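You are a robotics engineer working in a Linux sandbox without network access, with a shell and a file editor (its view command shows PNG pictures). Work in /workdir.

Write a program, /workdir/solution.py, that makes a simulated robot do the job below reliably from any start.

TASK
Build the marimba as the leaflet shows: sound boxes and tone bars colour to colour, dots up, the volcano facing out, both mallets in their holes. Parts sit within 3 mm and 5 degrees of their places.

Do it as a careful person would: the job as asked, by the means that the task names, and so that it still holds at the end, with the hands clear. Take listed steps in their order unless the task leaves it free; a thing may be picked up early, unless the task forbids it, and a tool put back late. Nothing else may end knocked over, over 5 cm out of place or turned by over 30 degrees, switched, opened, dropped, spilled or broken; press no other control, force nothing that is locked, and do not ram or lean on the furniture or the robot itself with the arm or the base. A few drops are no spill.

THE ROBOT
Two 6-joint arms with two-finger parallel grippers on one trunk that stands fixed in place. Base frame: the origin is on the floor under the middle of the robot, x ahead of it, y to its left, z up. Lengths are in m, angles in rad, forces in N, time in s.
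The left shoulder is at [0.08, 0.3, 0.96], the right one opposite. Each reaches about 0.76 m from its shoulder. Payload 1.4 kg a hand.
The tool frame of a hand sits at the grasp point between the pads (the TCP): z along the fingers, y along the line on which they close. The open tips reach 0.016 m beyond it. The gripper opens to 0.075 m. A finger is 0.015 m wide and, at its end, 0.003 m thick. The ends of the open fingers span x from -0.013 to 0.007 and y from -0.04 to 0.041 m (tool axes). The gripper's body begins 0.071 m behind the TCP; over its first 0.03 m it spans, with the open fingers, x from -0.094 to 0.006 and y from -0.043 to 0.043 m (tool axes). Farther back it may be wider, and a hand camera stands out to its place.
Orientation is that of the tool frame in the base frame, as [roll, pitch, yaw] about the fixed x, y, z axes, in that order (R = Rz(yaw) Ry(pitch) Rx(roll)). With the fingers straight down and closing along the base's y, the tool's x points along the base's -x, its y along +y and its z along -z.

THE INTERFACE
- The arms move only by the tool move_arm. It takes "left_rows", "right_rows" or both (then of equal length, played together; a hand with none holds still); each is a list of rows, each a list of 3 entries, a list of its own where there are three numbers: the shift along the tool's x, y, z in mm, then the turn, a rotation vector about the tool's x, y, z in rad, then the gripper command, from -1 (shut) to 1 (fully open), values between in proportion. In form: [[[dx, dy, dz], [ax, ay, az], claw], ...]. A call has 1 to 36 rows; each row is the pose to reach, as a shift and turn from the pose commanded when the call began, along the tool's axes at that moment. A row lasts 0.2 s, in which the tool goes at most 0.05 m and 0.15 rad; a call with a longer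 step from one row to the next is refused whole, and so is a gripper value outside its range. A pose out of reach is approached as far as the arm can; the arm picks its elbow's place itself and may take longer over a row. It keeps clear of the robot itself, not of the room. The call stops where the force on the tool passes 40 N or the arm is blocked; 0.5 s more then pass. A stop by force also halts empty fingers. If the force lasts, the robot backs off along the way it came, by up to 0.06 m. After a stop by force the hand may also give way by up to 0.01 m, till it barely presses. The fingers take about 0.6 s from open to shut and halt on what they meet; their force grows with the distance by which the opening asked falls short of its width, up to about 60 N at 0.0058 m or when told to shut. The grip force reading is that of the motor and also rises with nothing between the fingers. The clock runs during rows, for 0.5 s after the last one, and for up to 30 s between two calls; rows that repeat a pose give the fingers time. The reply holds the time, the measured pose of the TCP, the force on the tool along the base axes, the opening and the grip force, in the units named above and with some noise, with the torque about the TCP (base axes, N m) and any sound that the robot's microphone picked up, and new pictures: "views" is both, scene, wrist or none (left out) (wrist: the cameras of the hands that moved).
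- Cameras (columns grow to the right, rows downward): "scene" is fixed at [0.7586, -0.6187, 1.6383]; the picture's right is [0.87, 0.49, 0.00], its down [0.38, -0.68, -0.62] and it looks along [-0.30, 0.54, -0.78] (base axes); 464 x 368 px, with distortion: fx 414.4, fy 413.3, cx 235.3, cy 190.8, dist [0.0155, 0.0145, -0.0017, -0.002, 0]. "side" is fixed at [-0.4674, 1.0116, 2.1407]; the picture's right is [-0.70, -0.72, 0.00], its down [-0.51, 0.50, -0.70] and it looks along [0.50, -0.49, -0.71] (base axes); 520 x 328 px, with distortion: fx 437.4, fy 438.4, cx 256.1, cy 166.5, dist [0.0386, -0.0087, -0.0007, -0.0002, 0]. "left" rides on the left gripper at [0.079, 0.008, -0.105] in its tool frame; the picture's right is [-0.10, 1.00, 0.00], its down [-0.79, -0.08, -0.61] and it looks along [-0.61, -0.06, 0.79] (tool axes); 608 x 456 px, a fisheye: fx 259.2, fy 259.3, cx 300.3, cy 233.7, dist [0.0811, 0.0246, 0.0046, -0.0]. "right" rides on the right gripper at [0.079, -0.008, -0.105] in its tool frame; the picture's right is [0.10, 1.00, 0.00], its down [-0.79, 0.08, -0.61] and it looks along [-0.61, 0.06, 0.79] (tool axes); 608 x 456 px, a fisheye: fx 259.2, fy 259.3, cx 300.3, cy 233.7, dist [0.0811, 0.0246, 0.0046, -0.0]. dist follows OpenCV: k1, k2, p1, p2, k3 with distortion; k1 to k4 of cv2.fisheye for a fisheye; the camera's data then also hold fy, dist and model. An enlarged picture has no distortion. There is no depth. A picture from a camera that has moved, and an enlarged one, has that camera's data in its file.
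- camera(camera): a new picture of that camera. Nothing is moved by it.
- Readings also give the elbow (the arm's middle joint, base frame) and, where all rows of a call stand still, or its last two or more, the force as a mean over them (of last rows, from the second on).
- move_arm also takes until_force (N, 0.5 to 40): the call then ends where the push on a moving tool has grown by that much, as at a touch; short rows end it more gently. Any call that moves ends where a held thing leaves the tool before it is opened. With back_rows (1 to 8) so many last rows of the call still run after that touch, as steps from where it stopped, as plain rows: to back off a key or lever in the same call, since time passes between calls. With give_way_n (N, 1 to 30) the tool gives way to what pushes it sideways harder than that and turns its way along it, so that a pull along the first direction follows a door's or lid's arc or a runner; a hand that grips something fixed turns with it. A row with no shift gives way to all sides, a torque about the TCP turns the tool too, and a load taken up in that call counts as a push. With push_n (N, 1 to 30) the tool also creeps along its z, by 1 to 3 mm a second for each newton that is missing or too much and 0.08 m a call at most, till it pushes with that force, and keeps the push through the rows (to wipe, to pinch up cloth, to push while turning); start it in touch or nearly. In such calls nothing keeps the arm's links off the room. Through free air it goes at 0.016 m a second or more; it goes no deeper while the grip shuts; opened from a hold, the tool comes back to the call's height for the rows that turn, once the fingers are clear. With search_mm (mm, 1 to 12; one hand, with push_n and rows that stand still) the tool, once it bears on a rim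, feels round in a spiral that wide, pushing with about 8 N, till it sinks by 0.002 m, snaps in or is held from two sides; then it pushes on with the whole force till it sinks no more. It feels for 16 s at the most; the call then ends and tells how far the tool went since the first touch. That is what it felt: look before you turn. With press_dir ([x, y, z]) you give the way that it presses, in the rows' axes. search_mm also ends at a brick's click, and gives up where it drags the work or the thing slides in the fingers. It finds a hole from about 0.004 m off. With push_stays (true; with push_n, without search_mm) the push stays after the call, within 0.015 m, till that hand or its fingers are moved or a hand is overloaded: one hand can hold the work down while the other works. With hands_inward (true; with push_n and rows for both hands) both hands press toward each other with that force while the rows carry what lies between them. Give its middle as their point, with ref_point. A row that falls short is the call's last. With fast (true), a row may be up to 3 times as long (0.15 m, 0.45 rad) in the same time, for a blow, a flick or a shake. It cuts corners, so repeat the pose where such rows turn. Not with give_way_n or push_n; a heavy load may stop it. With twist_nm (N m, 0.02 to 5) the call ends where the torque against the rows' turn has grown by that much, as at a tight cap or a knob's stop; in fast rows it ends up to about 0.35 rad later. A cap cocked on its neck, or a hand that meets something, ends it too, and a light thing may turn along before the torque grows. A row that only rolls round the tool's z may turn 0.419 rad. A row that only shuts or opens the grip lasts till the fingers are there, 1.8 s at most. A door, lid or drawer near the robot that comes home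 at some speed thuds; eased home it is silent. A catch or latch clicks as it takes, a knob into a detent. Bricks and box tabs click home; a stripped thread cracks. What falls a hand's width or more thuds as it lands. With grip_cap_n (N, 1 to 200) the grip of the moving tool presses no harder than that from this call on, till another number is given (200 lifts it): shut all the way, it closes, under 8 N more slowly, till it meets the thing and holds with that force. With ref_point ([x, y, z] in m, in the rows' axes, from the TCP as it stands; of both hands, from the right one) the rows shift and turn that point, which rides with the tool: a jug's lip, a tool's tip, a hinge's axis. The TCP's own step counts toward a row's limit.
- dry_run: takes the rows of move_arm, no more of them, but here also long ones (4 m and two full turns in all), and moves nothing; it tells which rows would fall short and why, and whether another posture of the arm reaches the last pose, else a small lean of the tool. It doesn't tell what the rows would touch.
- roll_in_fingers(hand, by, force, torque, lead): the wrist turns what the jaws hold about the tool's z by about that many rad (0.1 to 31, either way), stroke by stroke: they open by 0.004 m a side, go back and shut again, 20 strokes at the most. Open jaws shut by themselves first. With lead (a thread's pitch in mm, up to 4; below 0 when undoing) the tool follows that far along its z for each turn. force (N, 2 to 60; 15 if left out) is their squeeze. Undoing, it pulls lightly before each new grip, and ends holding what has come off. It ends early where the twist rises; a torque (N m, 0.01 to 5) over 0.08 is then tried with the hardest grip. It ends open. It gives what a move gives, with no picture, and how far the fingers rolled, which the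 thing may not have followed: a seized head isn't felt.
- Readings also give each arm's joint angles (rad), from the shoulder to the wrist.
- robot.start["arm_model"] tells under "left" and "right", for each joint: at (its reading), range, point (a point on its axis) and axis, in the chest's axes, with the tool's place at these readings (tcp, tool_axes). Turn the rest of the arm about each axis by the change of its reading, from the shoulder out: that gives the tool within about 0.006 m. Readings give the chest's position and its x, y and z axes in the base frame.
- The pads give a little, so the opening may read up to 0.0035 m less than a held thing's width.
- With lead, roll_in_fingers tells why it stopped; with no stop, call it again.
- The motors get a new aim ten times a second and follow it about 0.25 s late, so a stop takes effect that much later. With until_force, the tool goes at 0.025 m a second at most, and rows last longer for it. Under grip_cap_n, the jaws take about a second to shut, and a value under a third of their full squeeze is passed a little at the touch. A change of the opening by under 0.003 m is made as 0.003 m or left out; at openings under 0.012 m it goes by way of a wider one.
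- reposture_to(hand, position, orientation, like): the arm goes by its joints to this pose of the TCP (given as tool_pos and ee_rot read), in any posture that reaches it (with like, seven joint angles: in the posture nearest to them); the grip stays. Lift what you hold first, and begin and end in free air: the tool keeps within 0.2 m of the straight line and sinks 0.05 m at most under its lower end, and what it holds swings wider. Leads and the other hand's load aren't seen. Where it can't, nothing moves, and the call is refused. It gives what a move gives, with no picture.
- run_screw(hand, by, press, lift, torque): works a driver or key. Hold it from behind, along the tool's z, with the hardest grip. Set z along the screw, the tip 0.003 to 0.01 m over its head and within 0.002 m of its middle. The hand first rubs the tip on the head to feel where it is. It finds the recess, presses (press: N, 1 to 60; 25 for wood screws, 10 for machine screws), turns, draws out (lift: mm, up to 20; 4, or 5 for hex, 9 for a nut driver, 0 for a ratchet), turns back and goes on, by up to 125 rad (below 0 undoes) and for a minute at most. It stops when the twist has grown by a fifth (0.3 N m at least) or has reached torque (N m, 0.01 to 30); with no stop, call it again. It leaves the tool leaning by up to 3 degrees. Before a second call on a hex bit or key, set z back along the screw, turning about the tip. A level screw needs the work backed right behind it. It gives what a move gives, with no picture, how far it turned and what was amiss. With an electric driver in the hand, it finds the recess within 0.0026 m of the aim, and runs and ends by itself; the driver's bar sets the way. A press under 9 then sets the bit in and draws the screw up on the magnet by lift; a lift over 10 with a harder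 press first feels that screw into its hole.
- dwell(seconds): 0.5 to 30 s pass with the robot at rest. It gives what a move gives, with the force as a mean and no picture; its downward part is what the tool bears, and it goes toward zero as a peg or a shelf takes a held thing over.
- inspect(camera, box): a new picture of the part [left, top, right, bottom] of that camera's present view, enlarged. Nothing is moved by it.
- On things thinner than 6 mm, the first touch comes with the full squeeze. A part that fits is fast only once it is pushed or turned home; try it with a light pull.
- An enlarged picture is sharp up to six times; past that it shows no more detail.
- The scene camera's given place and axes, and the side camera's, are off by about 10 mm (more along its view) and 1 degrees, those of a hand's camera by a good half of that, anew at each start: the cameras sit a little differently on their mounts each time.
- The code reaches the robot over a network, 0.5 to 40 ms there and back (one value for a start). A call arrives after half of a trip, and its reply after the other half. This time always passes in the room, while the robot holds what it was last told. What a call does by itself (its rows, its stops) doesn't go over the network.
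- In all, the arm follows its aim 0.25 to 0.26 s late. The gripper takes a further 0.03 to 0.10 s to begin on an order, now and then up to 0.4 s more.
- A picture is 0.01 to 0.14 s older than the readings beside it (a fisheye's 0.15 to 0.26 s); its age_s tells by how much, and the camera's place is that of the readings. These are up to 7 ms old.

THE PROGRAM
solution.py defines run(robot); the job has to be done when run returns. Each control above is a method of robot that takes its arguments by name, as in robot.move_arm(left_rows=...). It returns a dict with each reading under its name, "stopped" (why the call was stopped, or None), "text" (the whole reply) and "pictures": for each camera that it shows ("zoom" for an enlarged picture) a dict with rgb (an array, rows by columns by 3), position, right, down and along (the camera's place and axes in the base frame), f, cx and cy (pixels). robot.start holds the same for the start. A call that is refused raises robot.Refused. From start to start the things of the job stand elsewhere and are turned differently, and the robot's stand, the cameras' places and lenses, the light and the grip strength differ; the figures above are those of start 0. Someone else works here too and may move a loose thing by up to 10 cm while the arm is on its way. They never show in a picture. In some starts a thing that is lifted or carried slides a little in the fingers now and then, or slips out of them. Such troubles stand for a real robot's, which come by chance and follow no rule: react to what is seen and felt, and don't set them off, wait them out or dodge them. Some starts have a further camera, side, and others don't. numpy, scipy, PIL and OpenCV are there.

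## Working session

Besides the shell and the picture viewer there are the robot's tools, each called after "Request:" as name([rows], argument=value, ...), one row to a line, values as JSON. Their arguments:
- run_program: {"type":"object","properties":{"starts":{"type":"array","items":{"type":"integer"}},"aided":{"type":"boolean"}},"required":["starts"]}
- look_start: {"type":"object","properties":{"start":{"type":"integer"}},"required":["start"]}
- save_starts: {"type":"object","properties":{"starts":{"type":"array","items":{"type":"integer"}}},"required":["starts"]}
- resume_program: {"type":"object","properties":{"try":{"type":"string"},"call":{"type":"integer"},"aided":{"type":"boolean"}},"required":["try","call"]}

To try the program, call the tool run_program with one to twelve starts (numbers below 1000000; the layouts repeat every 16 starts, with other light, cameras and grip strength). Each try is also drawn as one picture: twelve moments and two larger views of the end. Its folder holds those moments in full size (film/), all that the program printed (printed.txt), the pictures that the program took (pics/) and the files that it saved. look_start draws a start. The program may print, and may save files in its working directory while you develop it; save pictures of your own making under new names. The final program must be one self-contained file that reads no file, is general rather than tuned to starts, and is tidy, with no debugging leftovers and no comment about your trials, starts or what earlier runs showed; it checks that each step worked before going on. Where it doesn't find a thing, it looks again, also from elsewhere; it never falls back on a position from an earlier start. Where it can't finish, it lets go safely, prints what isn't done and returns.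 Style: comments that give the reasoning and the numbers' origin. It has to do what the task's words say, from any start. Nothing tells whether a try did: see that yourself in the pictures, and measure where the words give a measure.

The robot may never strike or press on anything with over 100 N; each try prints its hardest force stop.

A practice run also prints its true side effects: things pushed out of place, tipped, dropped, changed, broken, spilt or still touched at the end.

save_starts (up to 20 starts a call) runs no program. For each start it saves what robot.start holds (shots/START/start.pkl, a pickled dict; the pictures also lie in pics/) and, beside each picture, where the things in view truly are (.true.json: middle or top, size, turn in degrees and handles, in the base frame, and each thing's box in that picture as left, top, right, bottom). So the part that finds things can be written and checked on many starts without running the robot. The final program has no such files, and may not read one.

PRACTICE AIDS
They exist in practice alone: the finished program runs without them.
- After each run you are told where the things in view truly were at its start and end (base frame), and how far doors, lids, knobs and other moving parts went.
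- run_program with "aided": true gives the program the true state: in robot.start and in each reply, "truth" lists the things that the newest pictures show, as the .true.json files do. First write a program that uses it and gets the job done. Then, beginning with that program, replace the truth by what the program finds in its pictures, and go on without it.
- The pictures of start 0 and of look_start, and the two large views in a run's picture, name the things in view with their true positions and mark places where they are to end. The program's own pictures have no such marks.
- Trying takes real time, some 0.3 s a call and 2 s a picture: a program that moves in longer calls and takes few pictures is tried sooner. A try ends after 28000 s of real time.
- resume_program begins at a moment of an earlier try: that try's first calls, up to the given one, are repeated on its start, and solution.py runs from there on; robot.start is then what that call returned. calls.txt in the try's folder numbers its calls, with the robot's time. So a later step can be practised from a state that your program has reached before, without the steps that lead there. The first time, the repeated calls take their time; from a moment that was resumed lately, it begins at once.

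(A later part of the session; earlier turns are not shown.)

```bash
cd /workdir; cat src/e_arm.py
```

```text
# ======================================================================================
# The arms: kinematics, a model of their errors, and moves that allow for joint friction
# ======================================================================================

# Link lengths and joint ranges (less a reserve for the friction allowance) from the robot's arm_model.
UPPER_ARM, FOREARM, ELBOW_KINK = 0.264, np.hypot(0.245, 0.06), np.arctan2(0.06, 0.245)
WRIST_LINK, WRIST_TO_TCP = 0.074, np.array([0.044, 0, 0.1663])
FINGERS_DOWN = np.diag([-1.0, 1.0, -1.0])
LOWEST = np.array([-1.7, -1.45, 0.46, -1.49, 0.27, -2.01])
HIGHEST = np.array([1.7, 1.98, 2.75, 1.49, 2.87, 2.01])
FULL_OPENING = 0.075

# How far each joint stays behind its aim (friction over stiffness), and each link behind its motor.
FRICTION, FRICTION_BY_LOAD = np.array([0.007, 0.011, 0.019, 0.023, 0.016, 0.014]), np.array([0, 0.0018, 0, 0, 0, 0])
DROOP = np.array([0, 0.0004, 0.0006, 0, 0, 0])
BACKLASH = np.array([0.0028, 0.0011, 0.0007, 0.0015, 0.0024, 0.0026])
# Friction at rest is a third higher than in motion, which makes for a least step of each joint.
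LEAST_STEP, JOINT_SETS = np.array([0.003, 0.012, 0.011, 0.007, 0.004, 0.006]), grid(*[(0, 1)] * 6)
STIFFNESS = np.array([80, 80, 80, 10, 10, 10])      # N m / rad, from the force readings against the lag
MOST_PUSH = 19                                      # N; much more, and the soft wrist lags so far that it counts as blocked

# The unknowns of an arm and their spread: the pose of its base, the joints' zeros, their sag
# per N m, the backlash, the camera's seat, and a remainder that changes as the joints move.
BASE, ZERO, SAG, LASH, SEAT, REST = (slice(k, k + 6) for k in range(0, 36, 6))
USUAL_ERRORS = np.concatenate([[0, 0, -0.002, 0, -0.013, 0], [0, 0, 0.007, 0, 0, 0], [0, 0.001, 0.0007, 0.005, 0.002, 0],
                               BACKLASH, [0.001, 0.0024, -0.0028, 0, 0, 0], np.zeros(6)])
ERROR_SPREAD = np.concatenate([[0.02, 0.02, 0.003, 0.007, 0.009, 0.015], [0.01, 0.009, 0.01, 0.033, 0.025, 0.03],
                               [1e-6, 0.0007, 0.0012, 0.004, 0.004, 0.002], [0.0004] * 6,
                               [0.004, 0.004, 0.009, 0.008, 0.008, 0.008], [0.0008] * 3 + [0.0015] * 3])


def chain(side, q):
    """A point on each joint's axis, the axes and the tool's pose. side: 1 right, -1 left."""
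    q = np.asarray(q, float)
    pan = rz(side * q[..., 0])
    foot = np.broadcast_to([0.06, -0.3 * side, 0.96], q.shape[:-1] + (3,))
    shoulder = foot + 0.02 * pan[..., 0]
    elbow = shoulder + UPPER_ARM * (pan @ ry(q[..., 1]))[..., 2]
    wrist = elbow + FOREARM * (pan @ ry(q[..., 1] + q[..., 2] - ELBOW_KINK))[..., 2]
    link = pan @ ry(q[..., 1:4].sum(-1) - np.pi)
    knuckle = wrist - WRIST_LINK * link[..., 2]
    R = link @ rx(side * (np.pi / 2 - q[..., 4])) @ rz(-side * q[..., 5]) @ FINGERS_DOWN
    axes = [side * pan[..., 2], pan[..., 1], pan[..., 1], pan[..., 1], -side * link[..., 0], side * R[..., 2]]
    return (np.stack([foot, shoulder, elbow, wrist, knuckle, knuckle], -2), np.stack(axes, -2),
            pose(R, knuckle + R @ WRIST_TO_TCP))


def joints_for(side, T):
    """The joint angles for tool poses, elbow up. Out of reach the elbow comes out straight."""
    R = T[..., :3, :3]
    knuckle = T[..., :3, 3] - R @ WRIST_TO_TCP - [0.06, -0.3 * side, 0.96]
    pan = np.arctan2(knuckle[..., 1], knuckle[..., 0])
    M = rz(-pan) @ R @ FINGERS_DOWN
    pitch = np.arctan2(M[..., 0, 2], M[..., 2, 2])
    out = norm(knuckle[..., :2]) - 0.02 + WRIST_LINK * np.sin(pitch)
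    high = knuckle[..., 2] + WRIST_LINK * np.cos(pitch)
    bend = np.arccos(np.clip((out ** 2 + high ** 2 - UPPER_ARM ** 2 - FOREARM ** 2) / (2 * UPPER_ARM * FOREARM), -1, 1))
    lean = np.arctan2(out, high) - np.arctan2(FOREARM * np.sin(bend), UPPER_ARM + FOREARM * np.cos(bend))
    return np.stack([side * pan, lean, bend + ELBOW_KINK, pitch + np.pi - lean - bend - ELBOW_KINK,
                     np.pi / 2 + side * np.arcsin(np.clip(M[..., 1, 2], -1, 1)),
                     -side * np.arctan2(M[..., 1, 0], M[..., 1, 1])], -1)


def weight_on_joints(side, q):
    """Torques of gravity (N m), for rough link masses: they only scale the sag."""
    points, axes, tool = chain(side, q)
    centres = np.concatenate([(points[..., 1:5, :] + points[..., 2:, :]) / 2,
                              spot(tool, (-0.035, 0, -0.1))[..., None, :]], -2)
    pulls = np.array([12.8, 9.8, 4.4, 3.9, 6.9]) * (np.arange(5) >= np.arange(6)[:, None] - 1)
    levers = pulls @ centres - pulls.sum(1)[:, None] * points
    return (np.cross(levers, -UP) * axes).sum(-1)


LINKS = FINGERS + [HAND, WRIST, FOREARM_LINK, UPPER_LINK]


def hand_poses(tool, opening):
    half = np.multiply.outer(opening, (0, 0.5, 0))
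    return [tool @ shift(-half), tool @ shift(half), tool]


def link_poses(side, q, opening):
    points, _, tool = chain(side, q)
    pan, pitches = rz(side * q[..., 0]), np.cumsum(q[..., 1:4], -1)
    return [*hand_poses(tool, opening),
            pose(pan @ ry(pitches[..., 2] - np.pi), points[..., 4, :]),
            pose(pan @ ry(pitches[..., 1]), points[..., 2, :]), pose(pan @ ry(pitches[..., 0]), points[..., 1, :])]


def twist_pose(twist):
    return pose(rexp(twist[3:]), twist[:3])


def twist_between(A, B):
    """Shift and turn, in the base's axes, that take pose A to pose B."""
    return np.concatenate([B[:3, 3] - A[:3, 3], rlog(B[:3, :3] @ A[:3, :3].T)])


def read_pose(reply, name):
    return pose(Rotation.from_euler("xyz", reply[name + "_ee_rot"]).as_matrix(), reply[name + "_tool_pos"])


class Setback(Exception):
    """A step didn't go as planned; the message says how."""


class Arm:
    """Joint angles called q are those that the links truly have; `motors` are those read."""

    def __init__(self, robot, name):
        self.robot, self.name, self.side = robot, name, 1 if name == "right" else -1
        self.errors, self.doubt = USUAL_ERRORS.copy(), np.diag(ERROR_SPREAD ** 2)
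        self.mount = inv(read_pose(robot.start, name)) @ camera_pose(robot.start["pictures"][name])
        self.held, self.hold, self.last_seen, self.gain = None, None, np.zeros(6), None
        self.lash, self.push, self.motors, self.adrift = np.zeros(6), np.zeros(6), None, False
        self.read(robot.start)
        self.aim, self.opening, self.trail = self.motors.copy(), min(self.width, FULL_OPENING), [self.q]

    def read(self, reply):
        """The angles come rounded to 0.001 rad; the finer reading of the TCP's place refines them."""
        motors = np.array(reply[self.name + "_joint angles"])[[0, 1, 3, 4, 5, 6]]
        points, axes, tool = chain(self.side, motors)
        slope = np.cross(axes, tool[:3, 3] - points)
        motors += slope @ np.linalg.solve(slope.T @ slope + 0.03 * np.eye(3), reply[self.name + "_tool_pos"] - tool[:3, 3])
        if self.motors is not None:
            self.lash = np.clip(self.lash + (motors - self.motors) / BACKLASH, -1, 1)
        self.motors, self.width = motors, reply[self.name + "_width"]
        self.carry_along()

    def carry_along(self):
        if self.held:
            self.held.T = self.tool @ self.hold

    # ---- where the links truly are

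    def base(self, errors):
        foot = shift((0.06, -0.3 * self.side, 0.96))
        return foot @ twist_pose(errors[BASE]) @ inv(foot)

    def give(self, q, lash, errors):
        return errors[ZERO] + errors[REST] + errors[SAG] * weight_on_joints(self.side, q) - errors[LASH] * lash

    @property
    def q(self):
        return self.motors + self.give(self.motors, self.lash, self.errors)

    @property
    def tool(self):
        return self.tool_at(self.q)

    @property
    def lens(self):
        """The camera's pose in the tool's frame."""
        return self.mount @ twist_pose(self.errors[SEAT])

    @property
    def lowest(self):
        return np.maximum(LOWEST + self.errors[ZERO], LOWEST - [1, 1, 0, 1, 1, 1])

    @property
    def highest(self):
        return HIGHEST + self.errors[ZERO]

    @property
    def load(self):
        return self.held and (self.held.shape, self.hold)

    def tool_at(self, q):
        return self.base(self.errors) @ chain(self.side, q)[2]

    def solve(self, T):
        """Joint angles for true tool poses, and how far (rad) they keep inside the joints' ranges."""
        q = joints_for(self.side, inv(self.base(self.errors)) @ T)
        return q, np.minimum(q - self.lowest, self.highest - q).min(-1)

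    def links(self, q, opening):
        base = self.base(self.errors)
        return [Thing("robot", shape, base @ T) for shape, T in zip(LINKS, link_poses(self.side, q, opening))]

    def expect(self, view, on_hand=False):
        """The freedom of a view of this arm's camera: against the room, or else against the hand."""
        motors, lash, _ = view.postures[self.name]
        keeps = np.ones(36)
        keeps[REST] = np.exp(-norm(motors - self.last_seen) / 0.15)
        self.errors, self.last_seen = self.errors * keeps, motors
        self.doubt = self.doubt * np.outer(keeps, keeps) + np.diag((1 - keeps ** 2) * ERROR_SPREAD ** 2)

        def camera(errors):
            own = self.errors if on_hand else errors
            tool = self.base(own) @ chain(self.side, motors + self.give(motors, lash, own))[2]
            return tool @ self.mount @ twist_pose(errors[SEAT])

        now = camera(self.errors)
        slope = np.transpose([twist_between(now, camera(self.errors + 1e-5 * change)) for change in np.eye(36)]) / 1e-5
        basis = np.linalg.cholesky(slope @ self.doubt @ slope.T + np.diag([0.0002] * 3 + [0.0006] * 3) ** 2)
        self.gain = self.doubt @ slope.T @ np.linalg.inv(basis).T
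        return basis

    def learn(self, moved, covariance):
        """Kalman's update, from how a fit moved the view within the freedom that expect gave."""
        self.errors = self.errors + self.gain @ moved
        self.doubt = self.doubt - self.gain @ (np.eye(6) - covariance) @ self.gain.T

    # ---- moving

    def send(self, aims, opening=None):
        """Play the motors' aims as rows, split where a row or a call would be too long.
        The jaws change only after a third of the way, when they have left the last tight place."""
        poses, last, before = [], self.aim, self.opening
        self.opening = before if opening is None else float(np.clip(opening, 0, FULL_OPENING))
        for aim in aims:
            far, turn = gap(*chain(self.side, [last, aim])[2])
            parts = int(max(far / 0.046, turn / 0.14)) + 1
            poses += [last + (aim - last) * (k + 1) / parts for k in range(parts)]
            last = aim
        claws = [2 * (before if k < len(poses) // 3 else self.opening) / FULL_OPENING - 1 for k in range(len(poses))]
        while poses:
            steps = inv(chain(self.side, self.aim)[2]) @ chain(self.side, poses[:36])[2]
            turns = rlog(steps[:, :3, :3])
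            count = leading(norm(turns) < 2.9)
            rows = [[(step[:3, 3] / MM).tolist(), turn.tolist(), claw] for step, turn, claw in zip(steps[:count], turns, claws)]
            try:
                reply = self.robot.move_arm(**{self.name + "_rows": rows})
            except self.robot.Refused as refusal:
                self.start_afresh()
                raise Setback(f"the {self.name} arm refused a move: {refusal}")
            self.aim, poses, claws = poses[count - 1], poses[count:], claws[count:]
            self.read(reply)
            short = gap(*chain(self.side, [self.aim, self.motors])[2])[0] if "out of reach" in reply["text"] else 0
            if reply["stopped"] or short or self.adrift:
                self.start_afresh()
            if reply["stopped"] or short > 0.025:
                raise Setback(f"the {self.name} arm was stopped: {reply['stopped'] or 'out of reach'}")

    def start_afresh(self):
        """Rows count from the last commanded pose, which is unknown after a stop or a row that fell short;
        so command the present one. If that is refused, it is tried again after the next move."""
        self.aim, self.push, tool = self.motors, np.zeros(6), chain(self.side, self.motors)[2]
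        try:
            self.read(self.robot.reposture_to(hand=self.name, position=tool[:3, 3].tolist(), like=np.insert(self.aim, 2, 0).tolist(),
                                              orientation=Rotation.from_matrix(tool[:3, :3]).as_euler("xyz").tolist()))
            self.adrift = False
        except self.robot.Refused:
            self.adrift = True
        TRACE('afresh', self.name, self.adrift)

    def grip(self, opening):
        """The motors are let off meanwhile, so that the fingers can centre on what they meet."""
        self.send([self.motors] * 2, opening)

    def aim_for(self, q, push, share):
        weight = weight_on_joints(self.side, q)
        return (q - self.give(q, push, self.errors) - DROOP * weight
                + share * (FRICTION + FRICTION_BY_LOAD * np.abs(weight)) * push)

    def bracing(self, q, force):
        """How far the joints give when the fingertips exert a force."""
        joints, axes, tool = chain(self.side, q)
        return np.cross(axes, tool[..., None, :3, 3] - joints) @ force / STIFFNESS

    def follow(self, path, opening=None, force=(0, 0, 0)):
        """Go through the joint angles of path, one a row. Each motor is aimed beyond its goal by most
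        of its friction, the way it is going, so that it arrives just short and needn't turn back."""
        aims, last, aim, travel = [], self.q, self.motors, np.zeros(6)
        self.trail += list(path)
        for q in path:
            moving = np.abs(q - last) > LEAST_STEP / 3
            way = np.where(moving | (np.sign(q - last) == self.push), np.sign(q - last), 0)
            travel = np.where(way * travel < 0, 0, travel) + np.abs(way) * (q - last)
            aim = np.where(way, self.aim_for(q, way, 0.95), aim)
            self.push, last = np.where(way, way, self.push), np.where(way, q, last)
            aims.append(aim + self.bracing(q, force))
        self.send(aims + aims[-1:], opening)
        self.lash = np.where(np.abs(travel) > 0.02, np.sign(travel), self.lash)
        self.carry_along()

    def glide(self, goal, step=0.008, **options):
        """Go straight to a pose of the tool, ever slower at the end, or the joints would overshoot and stick."""
        far, turn = gap(self.tool, goal)
        far, left = max(far, 0.15 * turn, 2 * MM), np.append(0, np.cumsum(np.minimum(MM * 2.0 ** np.arange(99), step)))
        left = left[:np.searchsorted(left, far) + 1]
        q = self.solve(blend(self.tool, goal, 1 - left[-2::-1] / left[-1]))[0]
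        self.follow(np.clip(q, self.lowest - 0.04, self.highest + 0.02), **options)

    def settle(self, goal, points, within, loose=None, tries=3):
        """Bring some points of the tool's frame to where they are at the pose `goal`; gives the miss. A joint
        sticks until it is asked for a least step, so only those are moved that are worth it, and one that
        stayed stuck is pushed harder. A miss along `loose` (a direction) doesn't count."""
        weights, share = np.eye(3) - (0 if loose is None else np.outer(loose, loose)), np.ones(6)
        while True:
            joints, axes, tool = chain(self.side, self.q)
            slope = np.cross(axes, carry(tool, points)[:, None] - joints) @ weights / np.sqrt(len(points))
            slope = np.vstack([np.hstack(slope).T, 0.02 * axes.T])
            misses = (carry(goal, points) - carry(self.tool, points)) @ weights
            wanted = np.append(misses / np.sqrt(len(points)), 0.02 * twist_between(self.tool, goal)[3:])
            steps = np.linalg.pinv(slope * JOINT_SETS[:, None]) @ wanted * JOINT_SETS
            scatter = np.maximum(0.35 * LEAST_STEP, LEAST_STEP - np.abs(steps)) * JOINT_SETS * norm(slope.T)
            step = steps[(norm(steps @ slope.T - wanted) ** 2 + norm(scatter) ** 2 + norm(steps * LEVERS / 8) ** 2).argmin()]
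            if not tries or not step.any() or norm(misses).max() < within:
                return norm(misses).max()
            before, self.push, tries = self.motors, np.sign(step), tries - 1
            self.send([np.where(step, self.aim_for(self.q + part * step, self.push, share), before) for part in (0, 0.5, 1)])
            share = np.where(np.abs(self.motors - before) < 0.25 * np.abs(step), share + 0.17, 1)

    # Joints that start together don't keep step, so a narrow place is entered by a dip of as few as will do.

    def dip_turn(self, goal, points, way):
        """The turn of one joint, or else two, for each metre that some points go down a way to the pose `goal`."""
        joints, axes, tool = chain(self.side, self.solve(goal)[0])
        slope = np.cross(axes, spot(tool, points.mean(0)) - joints) @ (np.eye(3) + 9 * np.outer(way, way))
        sets = JOINT_SETS[JOINT_SETS.sum(1) < 3]
        turns = -10 * way @ np.linalg.pinv(slope * sets[:, :, None])
        return turns[(norm(turns @ slope + 10 * way) + 0.3 * np.abs(turns) @ LEVERS + 0.35 * sets.sum(1)).argmin()]

    def before_dip(self, goal, points, height, way=UP):
        return self.tool_at(self.solve(goal)[0] - height * self.dip_turn(goal, points, way))

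    def line_up(self, goal, points, height, way=UP):
        """Bring some points of the tool's frame to where a dip by `height` leads them to the pose `goal`."""
        ready = self.before_dip(goal, points, height, way)
        return self.settle(ready, points, 0.4 * MM, unit(spot(goal - ready, points.mean(0))))

    def dip(self, goal, points, beyond=0.0, way=UP):
        """Gives how far the points stay short."""
        def height():
            return spot(self.tool - goal, points.mean(0)) @ way + beyond

        self.follow(np.linspace(self.q, self.q + height() * self.dip_turn(goal, points, way), 4)[1:])
        return height()

    def haul(self, move, press, drag):
        """Push something over the table, or drag it while bearing down on it with `press` N. The force that it takes
        is first put at `drag`, then corrected by how far the hand stays behind: it gives 6 mm for each newton.
        It ends early if the fingers sink off the thing or ride up over it, or if the robot halts the arm."""
        start, way, force, done, miss = self.tool, unit(move), drag * unit(move) - press * UP, 0.0, np.zeros(3)
        with contextlib.suppress(Setback):
            if press:
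                self.glide(shift(-3 * MM * UP) @ self.tool, force=-press * UP)
                start = self.tool
            for _ in range(int(norm(move) / 0.013) + 12):
                done = min(done + np.clip(0.022 - miss @ way, 0, 0.013), norm(move))
                goal = shift(done * way) @ start
                self.follow(np.linspace(self.q, self.solve(goal)[0], 4)[1:], force=force)
                miss = (goal - self.tool)[:3, 3]
                TRACE('haul', miss * 1000, force)
                force = force + 140 * miss * [1, 1, 0]
                if not -18 * MM < miss[2] < 8 * MM or norm(force) > MOST_PUSH or (done == norm(move) and miss @ way < 4 * MM):
                    break
        return (self.tool - start)[:3, 3] * [1, 1, 0]
```

```bash
cd /workdir; cat src/g_world.py
```

```text
# ======================================================================================
# The world as the program knows it
# ======================================================================================

BAR_NAMES, BOX_NAMES = [f"{colour} bar" for colour in COLOURS], [f"{colour} box" for colour in COLOURS]
MALLET_NAMES = ["first mallet", "second mallet"]
# Each loose part with the paint that gives it away. The plainest colours come first, since a part
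# that is found no longer misleads the search for the others.
PARTS = {names[k]: (shapes[k], COLOURS[k]) for names, shapes in ((BOX_NAMES, BOXES), (BAR_NAMES, BARS))
         for k in (3, 4, 5, 6, 7, 2, 0, 1)}
PARTS.update({"panel": (PANEL, "pine"), **{name: (MALLET, "head") for name in MALLET_NAMES}})

# Where each part belongs, in the frame's axes. A collar rests on the deck and a bar on the rails.
SEATS = {name: seat(slot_x(k), 0, DECK + 20 - box_length(k) / 2) for k, name in enumerate(BOX_NAMES)}
SEATS["panel"] = seat(0, -81.3, SILL + 33.5)
SEATS.update({name: seat(slot_x(k), 0, RAIL + 7.7) for k, name in enumerate(BAR_NAMES)})
SEATS.update({name: seat(222, y, MALLET_FOOT) for name, y in zip(MALLET_NAMES, (32, -32))})

# Joint angles, the same for either arm: out of the way at the side, and a round of outlooks that
# keep the hand above everything and between them show the arm's half of the table from all sides.
HOME = np.array([-0.9, -0.1, 1.6, 1.4, 1.57, 0])
OUTLOOKS = np.array([[-0.05, 0.04, 1.73, 1.22, 1.99, -0.78], [-0.21, 0.33, 1.3, 1.11, 1.53, -1.38],
                     [0.06, 0.38, 1.2, 1.22, 1.34, -1.66], [0.42, 0.62, 1.1, 0.91, 1.89, -1.96],
                     [0.72, 0.49, 1.23, 1.44, 2.0, -1.96], [0.88, 0.2, 1.57, 1.3, 1.79, -1.96],
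                     [0.08, -0.22, 1.97, 0.93, 1.31, -0.48], [0.32, -0.16, 1.86, 1.04, 1.19, 1.1],
                     [-0.54, -0.18, 2.07, 1.44, 0.95, 0.67]])
PAST_FINGERS = [110, 45, 490, 300]      # the part of a hand camera's picture that the hand leaves free
WORK_AREA = np.array([[0.13, -0.66], [0.87, 0.66]])
LYING = TABLE_TOP + 0.033               # the middle of a part on the table is lower, in the rack or the stand higher
GOOD_MATCH = 0.5                        # right poses reach 0.6 to 0.9, wrong ones stay under 0.4


def table_gains(views):
    """Gains for a camera's red, green and blue that make the bare table mid grey."""
    colours = []
    for view in views:
        pixels = grid(*(np.arange(4, side - 4, 8) for side in view.size))
        rays = view.rays(pixels)
        x, y, _ = (view.eye + rays * ((TABLE_TOP - view.eye[2]) / np.minimum(rays[:, 2:], -1e-3))).T
        bare = (x > 0.3) & (x < 0.85) & (np.abs(y) < 0.6) & (trace(view.eye, rays, view.riders + view.others)[1] < 0)
        colours.append(view.raw[tuple(pixels[bare].astype(int).T[::-1])])
    colours = np.vstack(colours).astype(float)
    colours = colours[(colours.min(1) > 0.62 * colours.max(1)) & (colours[:, 1] > 60)]
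    shadow, paper = np.percentile(colours[:, 1], (30, 75))
    return PAINTS["table"] / np.median(colours[(colours[:, 1] >= shadow) & (colours[:, 1] <= paper)], 0)


def places_within(low, high):
    """Points at which a coloured patch of a part may be: on the table, in the rack or on the frame."""
    low, high = np.maximum(low, WORK_AREA[0]), np.minimum(high, WORK_AREA[1])
    heights = TABLE_TOP + MM * np.array([12, 27, 45, 65, 85, 105, 125, 145, 165, 185])
    return grid(np.arange(low[0], high[0], 0.009), np.arange(low[1], high[1], 0.009), heights)


class World:
    """The frame's first found pose defines the base frame; the arms' error models take up the rest."""

    def __init__(self, robot):
        self.robot = robot
        self.arms = {name: Arm(robot, name) for name in ("left", "right")}
        self.things = {"trunk": Thing("trunk", TRUNK, np.eye(4)), "table": Thing("table", TABLE, shift((0.14, 0, TABLE_TOP)))}
        self.gains, self.mounts = {}, {}        # each camera's white balance, and the fixed ones' true poses
        self.seated, self.suspects, self.missed = set(), set(), set()
        self.attempt, self.failures = None, []  # a thing, and the tool's pose in its axes: now, and where that went wrong

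    def __getitem__(self, name):
        return self.things[name]

    @property
    def scene(self):
        return list(self.things.values())

    def other(self, arm):
        return self.arms["left" if arm.name == "right" else "right"]

    def holder(self, thing):
        return next((arm for arm in self.arms.values() if arm.held is thing), None)

    def group(self, thing):
        """A thing, and those that go along when it slides: what is fitted to it or stands in it."""
        if thing.name == "frame":
            return [thing] + [self[name] for name in self.seated]
        riders = [other for other in self.scene if other.name in PARTS and not self.holder(other) and thing.name in ("rack", "stand")]
        return [thing] + [other for other in riders if other.centre[2] > LYING
                          and (np.abs(spot(inv(thing.T), other.centre)) < thing.shape.high - 0.012)[:2].all()]

    def slide(self, thing, T):
        change = T @ inv(thing.T)
        change = pose(rz(heading(change)), change[:3, 3])       # made exact, or rounding errors would feed on themselves
        for member in self.group(thing):
            member.T = change @ member.T

    @contextlib.contextmanager
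    def supposing(self, thing, T):
        before = [(member, member.T) for member in self.group(thing)]
        self.slide(thing, T)
        yield
        for member, T in before:
            member.T = T

    def is_home(self, name):
        """Whether a part sits in its seat, to within what the task allows."""
        if name not in self.things or self.holder(self[name]):
            return False
        thing, home = self[name], self["frame"].T @ SEATS[name]
        R = home[:3, :3].T @ thing.T[:3, :3]
        along = 1 if name in MALLET_NAMES else R[0, 0] if name == "panel" else abs(R[0, 0])
        return norm(thing.centre - spot(home, thing.shape.middle)) < 3 * MM and min(along, R[2, 2]) > np.cos(5 * DEG)

    def shunning(self, thing, tools):
        """A price for poses of the tool, in a thing's axes, that are like those that failed on it."""
        unlike = [norm(traits(tools) - traits(tool)) for failed, tool in self.failures if failed.name == thing.name]
        return sum((1.5 * np.exp(-far ** 2 / 4) for far in unlike), np.zeros(len(tools)))

    def space(self, arm, without=(), other=None):
        """What is in an arm's way; `other` is a posture to reckon the other arm in."""
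        mate = self.other(arm)
        links = mate.links(mate.q if other is None else other, mate.width)
        for link in links if mate.held and other is None else ():
            link.T = mate.held.T @ inv(mate.tool @ mate.hold) @ link.T     # the hand is where its load was seen
        things = [thing for thing in self.scene if thing is not arm.held and thing not in without]
        return Space(arm, things + links, self["table"].T[0, 3])

    def travel(self, arm, q, opening=None):
        """Nearly all such moves end within 9 mm. Otherwise the count of the commanded pose is off, or something is in the way."""
        q, opening = np.clip(q, arm.lowest, arm.highest), arm.opening if opening is None else opening
        goal = arm.tool_at(q)
        try:
            rows = Route(self.space(arm), arm.q, q, arm.width if arm.held else opening, arm.load).rows()
            arm.trail = [arm.q]
            arm.follow(rows, opening)
            if gap(arm.tool, goal)[0] > 9 * MM:
                arm.start_afresh()
                arm.glide(goal)
            if gap(arm.tool, goal)[0] > 15 * MM:
                raise Setback(f"the {arm.name} arm has met something")
        except Setback:
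            self.retrace(arm)
            raise

    def retrace(self, arm):
        """Go back a little the way that the arm came, into the open if that isn't far."""
        space, trail = self.space(arm), np.array(arm.trail)
        trail = trail[norm((trail - arm.q) * LEVERS).argmin()::-1]
        far = norm((trail - arm.q) * LEVERS)
        room = np.minimum(space.room(trail, arm.width), space.load_room(trail, arm.load) if arm.held else 1)
        arm.follow(trail[:leading((far < 0.03) | (room < 5 * MM) & (far < 0.2)) + 1])

    def back_out(self, arm):
        """Leave a tight place by the best straight way."""
        space = self.space(arm)
        room = min(space.room(arm.q[None], arm.width)[0], space.load_room(arm.q[None], arm.load)[0] if arm.held else 1)
        way = room < 2 * MM and space.way_out(arm.tool, arm.width, arm.load)
        if way:
            arm.glide(shift(way.direction * way.length) @ arm.tool)

    def park(self, arm):
        if np.abs(arm.q - HOME).max() > 0.1:
            self.travel(arm, HOME)

    # ---- pictures

    def picture(self, camera, box):
        reply = self.robot.inspect(camera=camera, box=[int(side) for side in box])
        postures = {name: (arm.motors, arm.lash, arm.width) for name, arm in self.arms.items()}
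        view = View(reply["pictures"]["zoom"], camera, postures, self.gains.get(camera, 1))
        view.T = self.mounts.get(camera, view.T)
        return self.put_arms(view)

    def put_arms(self, view):
        """Tell a view where the robot's links were when it was taken."""
        view.riders, view.others = [], []
        for name, (motors, lash, width) in view.postures.items():
            arm = self.arms[name]
            links = arm.links(motors + arm.give(motors, lash, arm.errors), width)
            if name == view.camera:
                view.T, view.riders = links[2].T @ arm.lens, links[:3]
            else:
                view.others += links
        return view

    def freedom_of(self, view, on_hand=False):
        basis = self.arms[view.camera].expect(view, on_hand)
        freedom = Freedom([self.put_arms(view)], view.T)
        freedom.basis, freedom.members = basis, [view] if on_hand else freedom.members
        return freedom

    def tiles(self, camera):
        """The work area as a fixed camera sees it, in pictures about half a metre wide."""
        whole = View(self.robot.start["pictures"][camera])
        corners = whole.project(grid((0.17, 0.87), (-0.6, 0.6), (TABLE_TOP, TABLE_TOP + 0.06)))[0]
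        low, high = np.maximum(corners.min(0), 0), np.minimum(corners.max(0), whole.size)
        counts = np.maximum(np.round((high - low) * norm(whole.eye - [0.5, 0, TABLE_TOP]) / (0.5 * whole.f)), 1)
        step = (high - low) / counts
        return [self.picture(camera, np.r_[np.maximum(low + k * step - 6, 0), np.minimum(low + (k + 1) * step + 6, whole.size)])
                for k in grid(*map(np.arange, counts))]

    def close_ups(self, point, reach=0.12):
        """Pictures of a place by those fixed cameras that have a clear sight of some of it."""
        views, links = [], [link for arm in self.arms.values() for link in arm.links(arm.q, arm.width)]
        for camera, T in self.mounts.items():
            whole, points = View(self.robot.start["pictures"][camera]), point + grid(*[(-0.04, 0, 0.04)] * 2, [0])
            whole.T = T
            (pixel, depth), sight = whole.project(point), points - whole.eye
            if whole.holds(pixel, 10) and (trace(whole.eye, unit(sight), links)[0] > norm(sight)).mean() > 0.3:
                half = max(reach * whole.f / depth, whole.size[0] / 12)
                views.append(self.picture(camera, np.r_[np.maximum(pixel - half, 0), np.minimum(pixel + half, whole.size)]))
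        return views

    def survey(self):
        """Pictures of the whole table, by the fixed cameras and from the arms' outlooks. A low hand rises first."""
        for arm in self.arms.values():
            if arm.tool[2, 3] < 1:
                rise = shift(np.outer(np.linspace(0, 1.02 - arm.tool[2, 3], 6)[1:], UP)) @ arm.tool
                arm.follow(np.clip(arm.solve(rise)[0], arm.lowest, arm.highest))
        for arm in self.arms.values():
            self.park(arm)
        views = [view for camera in ("scene", "side") if camera in self.robot.start["pictures"] for view in self.tiles(camera)]
        for arm in self.arms.values():
            for q in OUTLOOKS:
                self.travel(arm, q, FULL_OPENING)
                views.append(self.picture(arm.name, PAST_FINGERS))
            self.park(arm)
        return views

    # ---- the first look round

    def take_stock(self, views):
        """Find the frame, calibrate the cameras on it, then find everything else."""
        cameras = {view.camera: [other for other in views if other.camera == view.camera] for view in views}
        for camera, own in cameras.items():
            self.gains[camera] = table_gains(own)
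            for view in own:
                view.balance(self.gains[camera])
        self.find_frame(cameras)
        views = []
        for camera, own in cameras.items():
            views += self.calibrate(self.arms[camera], own) if camera in self.arms else self.register(own)
        for view in views:
            if view.camera not in self.arms:
                self.put_arms(view)
        self["trunk"].T = shift(np.mean([arm.errors[BASE][:3] for arm in self.arms.values()], 0))
        self.find_furniture(views)
        self.find_parts(PARTS, views, places_within(*WORK_AREA), (2, 4, 8))
        for arm in self.arms.values():
            for view in cameras[arm.name][::3]:
                self.find_fingers(arm, view)
        return views

    def find_frame(self, cameras):
        """Colours from all sides place it roughly. Then single pictures, each fitted to the edges by
        itself since no camera's pose is known well yet, vote on which end is which and where it is."""
        evidence, frame = Evidence(sum(cameras.values(), []), self.scene), Thing("frame", FRAME, None)
        poses = flat_poses(np.arange(0.3, 0.8, 0.025), np.arange(-0.35, 0.36, 0.025), np.arange(0, 360, 9) * DEG)
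        guesses = np.array(flat_guesses(evidence, FRAME, poses, 6, 0.015))
        frame.T = guess = guesses[evidence.score(FRAME, guesses, 1000)[0].argmax()]
        self.things["frame"], votes = frame, []
        voters = [view for camera, own in cameras.items() for view in self.by_frame_seen(own)[:3 if camera in self.arms else 1]]
        for frame.T in (guess, guess @ shift(FRAME.middle) @ HALF_TURN @ shift(-FRAME.middle)):
            votes.append([])
            for view in voters:
                eye, freedom = view.T, Freedom([view], shift(frame.centre), 0.014, (0.03, 0.03, 0.045))
                fit_roughly([view], [frame], self.scene, [freedom], 1500, 10)
                fit([view], [frame], self.scene, [freedom])
                agreement, count = match([view], frame, self.scene)
                if agreement > GOOD_MATCH and count > 80:
                    votes[-1].append((agreement - GOOD_MATCH, eye @ inv(view.T) @ frame.T))
                view.T = eye
                self.put_arms(view)
< truncated lines 270-326 >
...ange(2, len(xs) - 4)])]
        facing_robot = np.arange(-135, -44, 7.5) * DEG
        for name, shape, step, poses in (
                ("leaflet", LEAFLET, 0.015, flat_poses(np.arange(0.5, 0.95, 0.03), np.arange(-0.6, 0.6, 0.03), facing_robot)),
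                ("rack", RACK, 0.01, flat_poses(np.arange(0.17, 0.6, 0.015), np.arange(-0.3, 0.3, 0.03), facing_robot))):
            evidence, thing = Evidence(views, self.scene), Thing(name, shape, None)
            if choose(thing, flat_guesses(evidence, shape, poses, 3, step), views, evidence, self.scene, True)[0] > 0:
                self.things[name] = thing

    def find_parts(self, names, views, places, counts=(2, 4, 8, 16)):
        """Seek loose parts, with more guesses each round for those that are still missing."""
        before = {name: [self.things.pop(name).T] for name in names if name in self.things}
        places = places[places[:, 0] > self["table"].T[0, 3] - 0.04]
        if "leaflet" in self.things:
            places = places[LEAFLET.depth_inside(carry(inv(self["leaflet"].T), places)) < -0.02]
        for count in counts:
            for name in [name for name in names if name not in self.things]:
                # A bar whose dot isn't found may lie on it.
                shape, paint = PARTS[name][0], PAINT["bar" if count == 16 and name in BAR_NAMES else PARTS[name][1]]
                if name == "panel" and name not in before:
                    self.find_stand(views, places, count)
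                evidence, thing = Evidence(views, self.scene), Thing(name, shape, None)
                guesses = before.get(name, []) + self.usual_poses(name) + loose_guesses(evidence, shape, paint, places, count)
                guesses = [thing.T for thing.T in guesses if evidence.lead(thing, paint) > -0.3]
                gain, agreement = choose(thing, guesses, views, evidence, self.scene)
                TRACE('part', count, name, gain, agreement, thing, guesses and evidence.lead(thing, paint))
                if gain > 0 and agreement > GOOD_MATCH - 0.02 * (min(count, 8) - 4) and evidence.lead(thing, paint) > 0:
                    self.things[name] = thing
        for name in names:
            if name in self.things:
                polish(self[name], views, self.scene)
        return [name for name in names if name not in self.things]

    def usual_poses(self, name):
        """A part may be in its seat, in the stand, or in one of the rack's slots or end holes."""
        poses = [self["frame"].T @ SEATS[name]]
        if name == "panel" and "stand" in self.things:
            poses += [self["stand"].T @ IN_STAND, self["stand"].T @ IN_STAND @ HALF_TURN]
        if name in MALLET_NAMES and "rack" in self.things:
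            poses += [self["rack"].T @ seat(x, 0, 8) for x in (-222, 222)]
        if name in BOX_NAMES and "rack" in self.things:
            poses += [self["rack"].T @ seat(x, 0, 8 + box_length(BOX_NAMES.index(name)) / 2) for x in range(-175, 200, 50)]
        return poses

    def find_stand(self, views, places, count):
        """The stand is plain wood, so it is sought together with the panel in it."""
        scene = [thing for thing in self.scene if thing.name != "stand"]
        evidence, both = Evidence(views, scene), Thing("stand", STANDING_PANEL, None)
        places, guesses = places[np.abs(places[:, 2] - TABLE_TOP - 0.05) < 0.025], []
        for place in evidence.spots(PAINT["pine"], places, count // 2) + evidence.spots(PAINT["cream"], places, count):
            poses = flat_poses(*(place[:2, None] + np.arange(-0.06, 0.061, 0.008)), np.arange(0, 180, 10) * DEG)
            guesses += flat_guesses(evidence.near(place, 7), both.shape, poses, 1, 0.005)
        gain, agreement = choose(both, guesses + [T @ HALF_TURN for T in guesses], views, evidence, scene, True)
        TRACE('part', count, 'stand', gain, agreement, both, 0)
        if gain > 0 and agreement > GOOD_MATCH:
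            self.things["stand"] = Thing("stand", STAND, both.T)

    # ---- keeping track

    def leeway(self, thing, doubt, arm):
        """How a thing may have moved: in the plane of this arm's pads, flat on the table, or any way."""
        turn = doubt / min(thing.shape.radius, 0.15)
        if arm.held is thing:
            return Freedom([thing], thing.T @ inv(arm.hold) @ shift(PINCH), (doubt, 0.3 * MM, doubt), (0.008, turn, 0.008))
        level = lain_down(thing) if thing.name in PARTS else thing.T
        if level is not None and thing.away_from(level) < 0.1 * MM:
            return sliding(self.group(thing) if thing.name == "frame" else [thing], doubt, turn)
        return Freedom([thing], shift(thing.centre), doubt, turn)

    def look(self, arm, wanted=(), close_up=None):
        """A picture by an arm's camera (and close-ups of a place by the fixed ones) corrects the arm and all
        that it shows, together. What doesn't fit becomes a suspect; for a wanted thing that is a setback."""
        views = [self.picture(arm.name, PAST_FINGERS)] + ([] if close_up is None else self.close_ups(close_up))
        eye, scene = self.freedom_of(views[0]), self.scene
        arm.carry_along()
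        eye.members += [arm.held] if arm.held else []
        shown = [thing for thing in scene if thing.name not in ("table", "trunk", "leaflet")]
        counts = sum(np.bincount(Edges(view, shown, scene, 12).owner, minlength=len(scene)) for view in views)
        sought = [thing for thing in shown if thing in wanted
                  or counts[scene.index(thing)] > 8 and thing.name not in self.suspects]
        own = {thing: self.leeway(thing, thing.doubt, arm) for thing in sought if thing.name not in self.seated}
        freedoms = [eye, *own.values()] + [Freedom([view], shift(close_up), 1.2 * MM, 0.001) for view in views[1:]]
        if sought:
            fit_finely(views, sought, scene, freedoms, (8, 4), 400)
        for thing in (thing for thing in wanted if thing in own):
            agreement = match(views, thing, scene)[0]
            for doubt, enough in ((3 * MM, 0.75), (10 * MM, 0.55), (25 * MM, 0.4)):
                if agreement < enough and (doubt < 20 * MM or thing is arm.held):
                    before = [(member, member.T) for member in own[thing].members]
                    fit(views, [thing], scene, [self.leeway(thing, doubt, arm)])
                    found = match(views, thing, scene)[0]
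                    if found > agreement + 0.02 + 6 * doubt:
                        agreement = found
                    else:
                        for member, T in before:
                            member.T = T
            if agreement < 0.62 and thing.shape in BOXES and not self.holder(thing) and lain_down(thing) is not None:
                before, thing.T = thing.T, quarter_rolled(thing)
                if polish(thing, views, scene) < agreement + 0.12:
                    thing.T = before
        if sought:
            covariance = fit_finely(views, sought, scene, freedoms, (4, 2), 400)
            scores = dict(zip(sought, matches(views, sought, scene)))
            if arm.held:
                arm.hold = inv(views[0].riders[2].T) @ arm.held.T
            if sum((score - 0.4) * count for thing, (score, count) in scores.items() if thing is not arm.held) > 0:
                arm.learn(eye.moved, covariance[:6, :6])
            for thing, (score, count) in scores.items():
                if thing.name not in self.seated and is_amiss(thing, score, count, views, scene, thing in wanted):
                    self.suspects.add(thing.name)
                elif count > 60:
                    self.suspects.discard(thing.name)
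                    thing.doubt = max(thing.doubt / 2, 0.4 * MM if thing.name == "frame" else MM)
            arm.carry_along()
            TRACE('look', arm, views, sought, scores, eye, own, wanted)
        for thing in wanted:
            if thing.name in self.suspects:
                raise Setback(f"the {thing.name} isn't where it should be")
        return views

    def track(self, thing, views, reach):
        """Find a thing again that has slid to within `reach` of where it is believed to be."""
        group = self.group(thing)
        scene, lead = [other for other in self.scene if other not in group], max(group, key=lambda member: member.shape.radius)
        offsets, before = np.linspace(-1, 1, 9 + 4 * int(reach / 0.05)), lead.T
        x, y, turn = grid(offsets * reach, offsets * reach, offsets * min(1.5 * reach / lead.shape.radius, 1)).T
        poses = pose(rz(turn), lead.centre + np.c_[x, y, 0 * x]) @ shift(-lead.centre) @ before
        evidence = Evidence(views, scene)
        choose(lead, [before] + flat_guesses(evidence, lead.shape, poses, 3, reach / len(offsets)), views, evidence, scene, True)
        for member in group:
            member.T, member.doubt = member.T if member is lead else lead.T @ inv(before) @ member.T, 3 * MM

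    def lose(self, arm):
        """What has slipped out of a hand is taken to be on the table below it, until it is found."""
        thing, arm.held = arm.held, None
        thing.T = shift((TABLE_TOP + 0.01 - thing.centre[2]) * UP) @ thing.T
        self.suspects.add(thing.name)

    def find_in_hand(self, arm):
        """Seek a part that has slid far in the fingers: it can only have moved in the plane of the pads."""
        thing, tool, before = arm.held, arm.tool, arm.hold
        views = [self.picture(arm.name, PAST_FINGERS)] + self.close_ups(tool[:3, 3], 0.2)
        scene = [other for other in self.scene if other is not thing]
        evidence, offsets = Evidence(views, scene), np.linspace(-0.03, 0.03, 11)
        x, z, turn = grid(offsets, offsets, np.arange(-90, 91, 6) * DEG).T
        poses = tool @ shift(PINCH) @ pose(ry(turn), np.c_[x, 0 * x, z]) @ shift(-PINCH) @ arm.hold
        found = []
        for thing.T in distinct(poses, evidence.score(thing.shape, poses, 100)[0], 4, thing.shape, 0.008):
            arm.hold = inv(tool) @ thing.T
            fit(views, [thing], self.scene, [self.leeway(thing, 5 * MM, arm)])
            found.append((match(views, thing, self.scene)[0], inv(tool) @ thing.T))
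        agreement, hold = max(found, key=lambda entry: entry[0])
        arm.hold = hold if agreement > GOOD_MATCH else before
        arm.carry_along()
        TRACE('in hand', thing.name, agreement)
        if agreement > GOOD_MATCH:
            self.suspects.discard(thing.name)
        return agreement > GOOD_MATCH

    def outlooks_on(self, places):
        """The free arms' outlooks that show some places best, three for each place."""
        options, chosen = [(arm, q) for arm in self.arms.values() if not arm.held for q in OUTLOOKS], set()
        fixed = [thing for thing in self.scene if thing.name not in self.suspects]
        for place in places:
            points, worth = place + grid(*[(-0.06, -0.02, 0.02, 0.06)] * 2, [0]), []
            for arm, q in options:
                lens = arm.tool_at(q) @ arm.lens
                sight = points - lens[:3, 3]
                ahead = unit(sight) @ lens[:3, :3] @ unit((0, -0.3, 1)) > 0.8
                worth.append((ahead & (trace(lens[:3, 3], unit(sight), fixed)[0] > norm(sight) - 0.02)) @ (1 / norm(sight)))
            chosen |= set(np.argsort(worth)[-3:])
        return [options[k] for k in sorted(chosen)]

    def review(self, everywhere=False):
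        """Look for the suspects from elsewhere: near where they were, or else all over the table, then also for what is missing."""
        names = [name for name in dict.fromkeys([*self.things, *PARTS]) if not self.holder(self.things.get(name, self))
                 and (name in self.suspects if name in self.things else everywhere)]
        places = [] if everywhere else [self[name].centre for name in names]
        places = [place if place[2] < TABLE_TOP + 0.16 else np.append(place[:2], TABLE_TOP + 0.05) for place in places]
        for arm in self.arms.values():
            self.park(arm)
        views = ([view for camera in self.mounts for view in self.tiles(camera)] if everywhere
                 else [view for place in places for view in self.close_ups(place, 0.2)])
        options = [(arm, q) for arm in self.arms.values() if not arm.held for q in OUTLOOKS]
        for arm, q in options if everywhere else self.outlooks_on(places):
            self.park(self.other(arm))
            self.travel(arm, q, FULL_OPENING)
            views += self.look(arm)
        names += [name for name in self.suspects - set(names) if everywhere and not self.holder(self[name])]
        for name in names:
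            if name not in PARTS:
                self.track(self[name], views, 0.11)
        self.seated -= set(names)
        near = [places_within(place[:2] - 0.17, place[:2] + 0.17) for place in places] or [places_within(*WORK_AREA)]
        missing = self.find_parts([name for name in PARTS if name in names], views, np.vstack(near))
        self.suspects -= set(names)
        self.seated |= {name for name in names if name in PARTS and self.is_home(name)}
        TRACE('reviewed', names, 'everywhere' if everywhere else 'near', 'missing', missing)
        if missing and not everywhere:
            self.review(True)
        elif missing:
            self.missed |= set(missing)
            raise Setback(f"the {missing[0]} isn't in sight")

    def all_home(self):
        """A last look at the marimba from several sides. A part that fits the pictures far better somewhere
        other than in its seat no longer counts as fitted. The boxes, seen home before, are under the bars now."""
        frame, views = self["frame"], []
        for arm, q in self.outlooks_on(carry(frame.T, [(x, 0, RAIL * MM) for x in (-0.13, 0.13)])):
            self.park(self.other(arm))
            self.travel(arm, q, FULL_OPENING)
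            views += self.look(arm, [frame])
        for name in self.seated - set(BOX_NAMES):
            thing, before = self[name], self[name].T
            at_home = match(views, thing, self.scene)[0]
            agreement = polish(thing, views, self.scene)
            TRACE('final', name, round(at_home, 2), round(agreement, 2), self.is_home(name))
            if self.is_home(name) or agreement < at_home + 0.15:
                thing.T = before
            else:
                self.seated.discard(name)
        return len(self.seated) == len(PARTS) and not self.suspects


def is_amiss(thing, agreement, count, views, scene, wanted):
    """Edges fade in shadow and gloss, so where they agree poorly the colours have a say. A part in its
    true place gains 1 to 4 in log odds, and one that is gone loses as much."""
    if count < (25 if wanted else 50) or agreement > GOOD_MATCH + 0.05:
        return False
    total, seen = Evidence(views, [other for other in scene if other is not thing]).score(thing.shape, thing.T[None], 600)[:, 0]
    TRACE('doubt', thing.name, agreement, count, total / (seen + 2))
    return agreement + 0.12 * total / (seen + 2) < (0.36 if wanted else 0.2)
```

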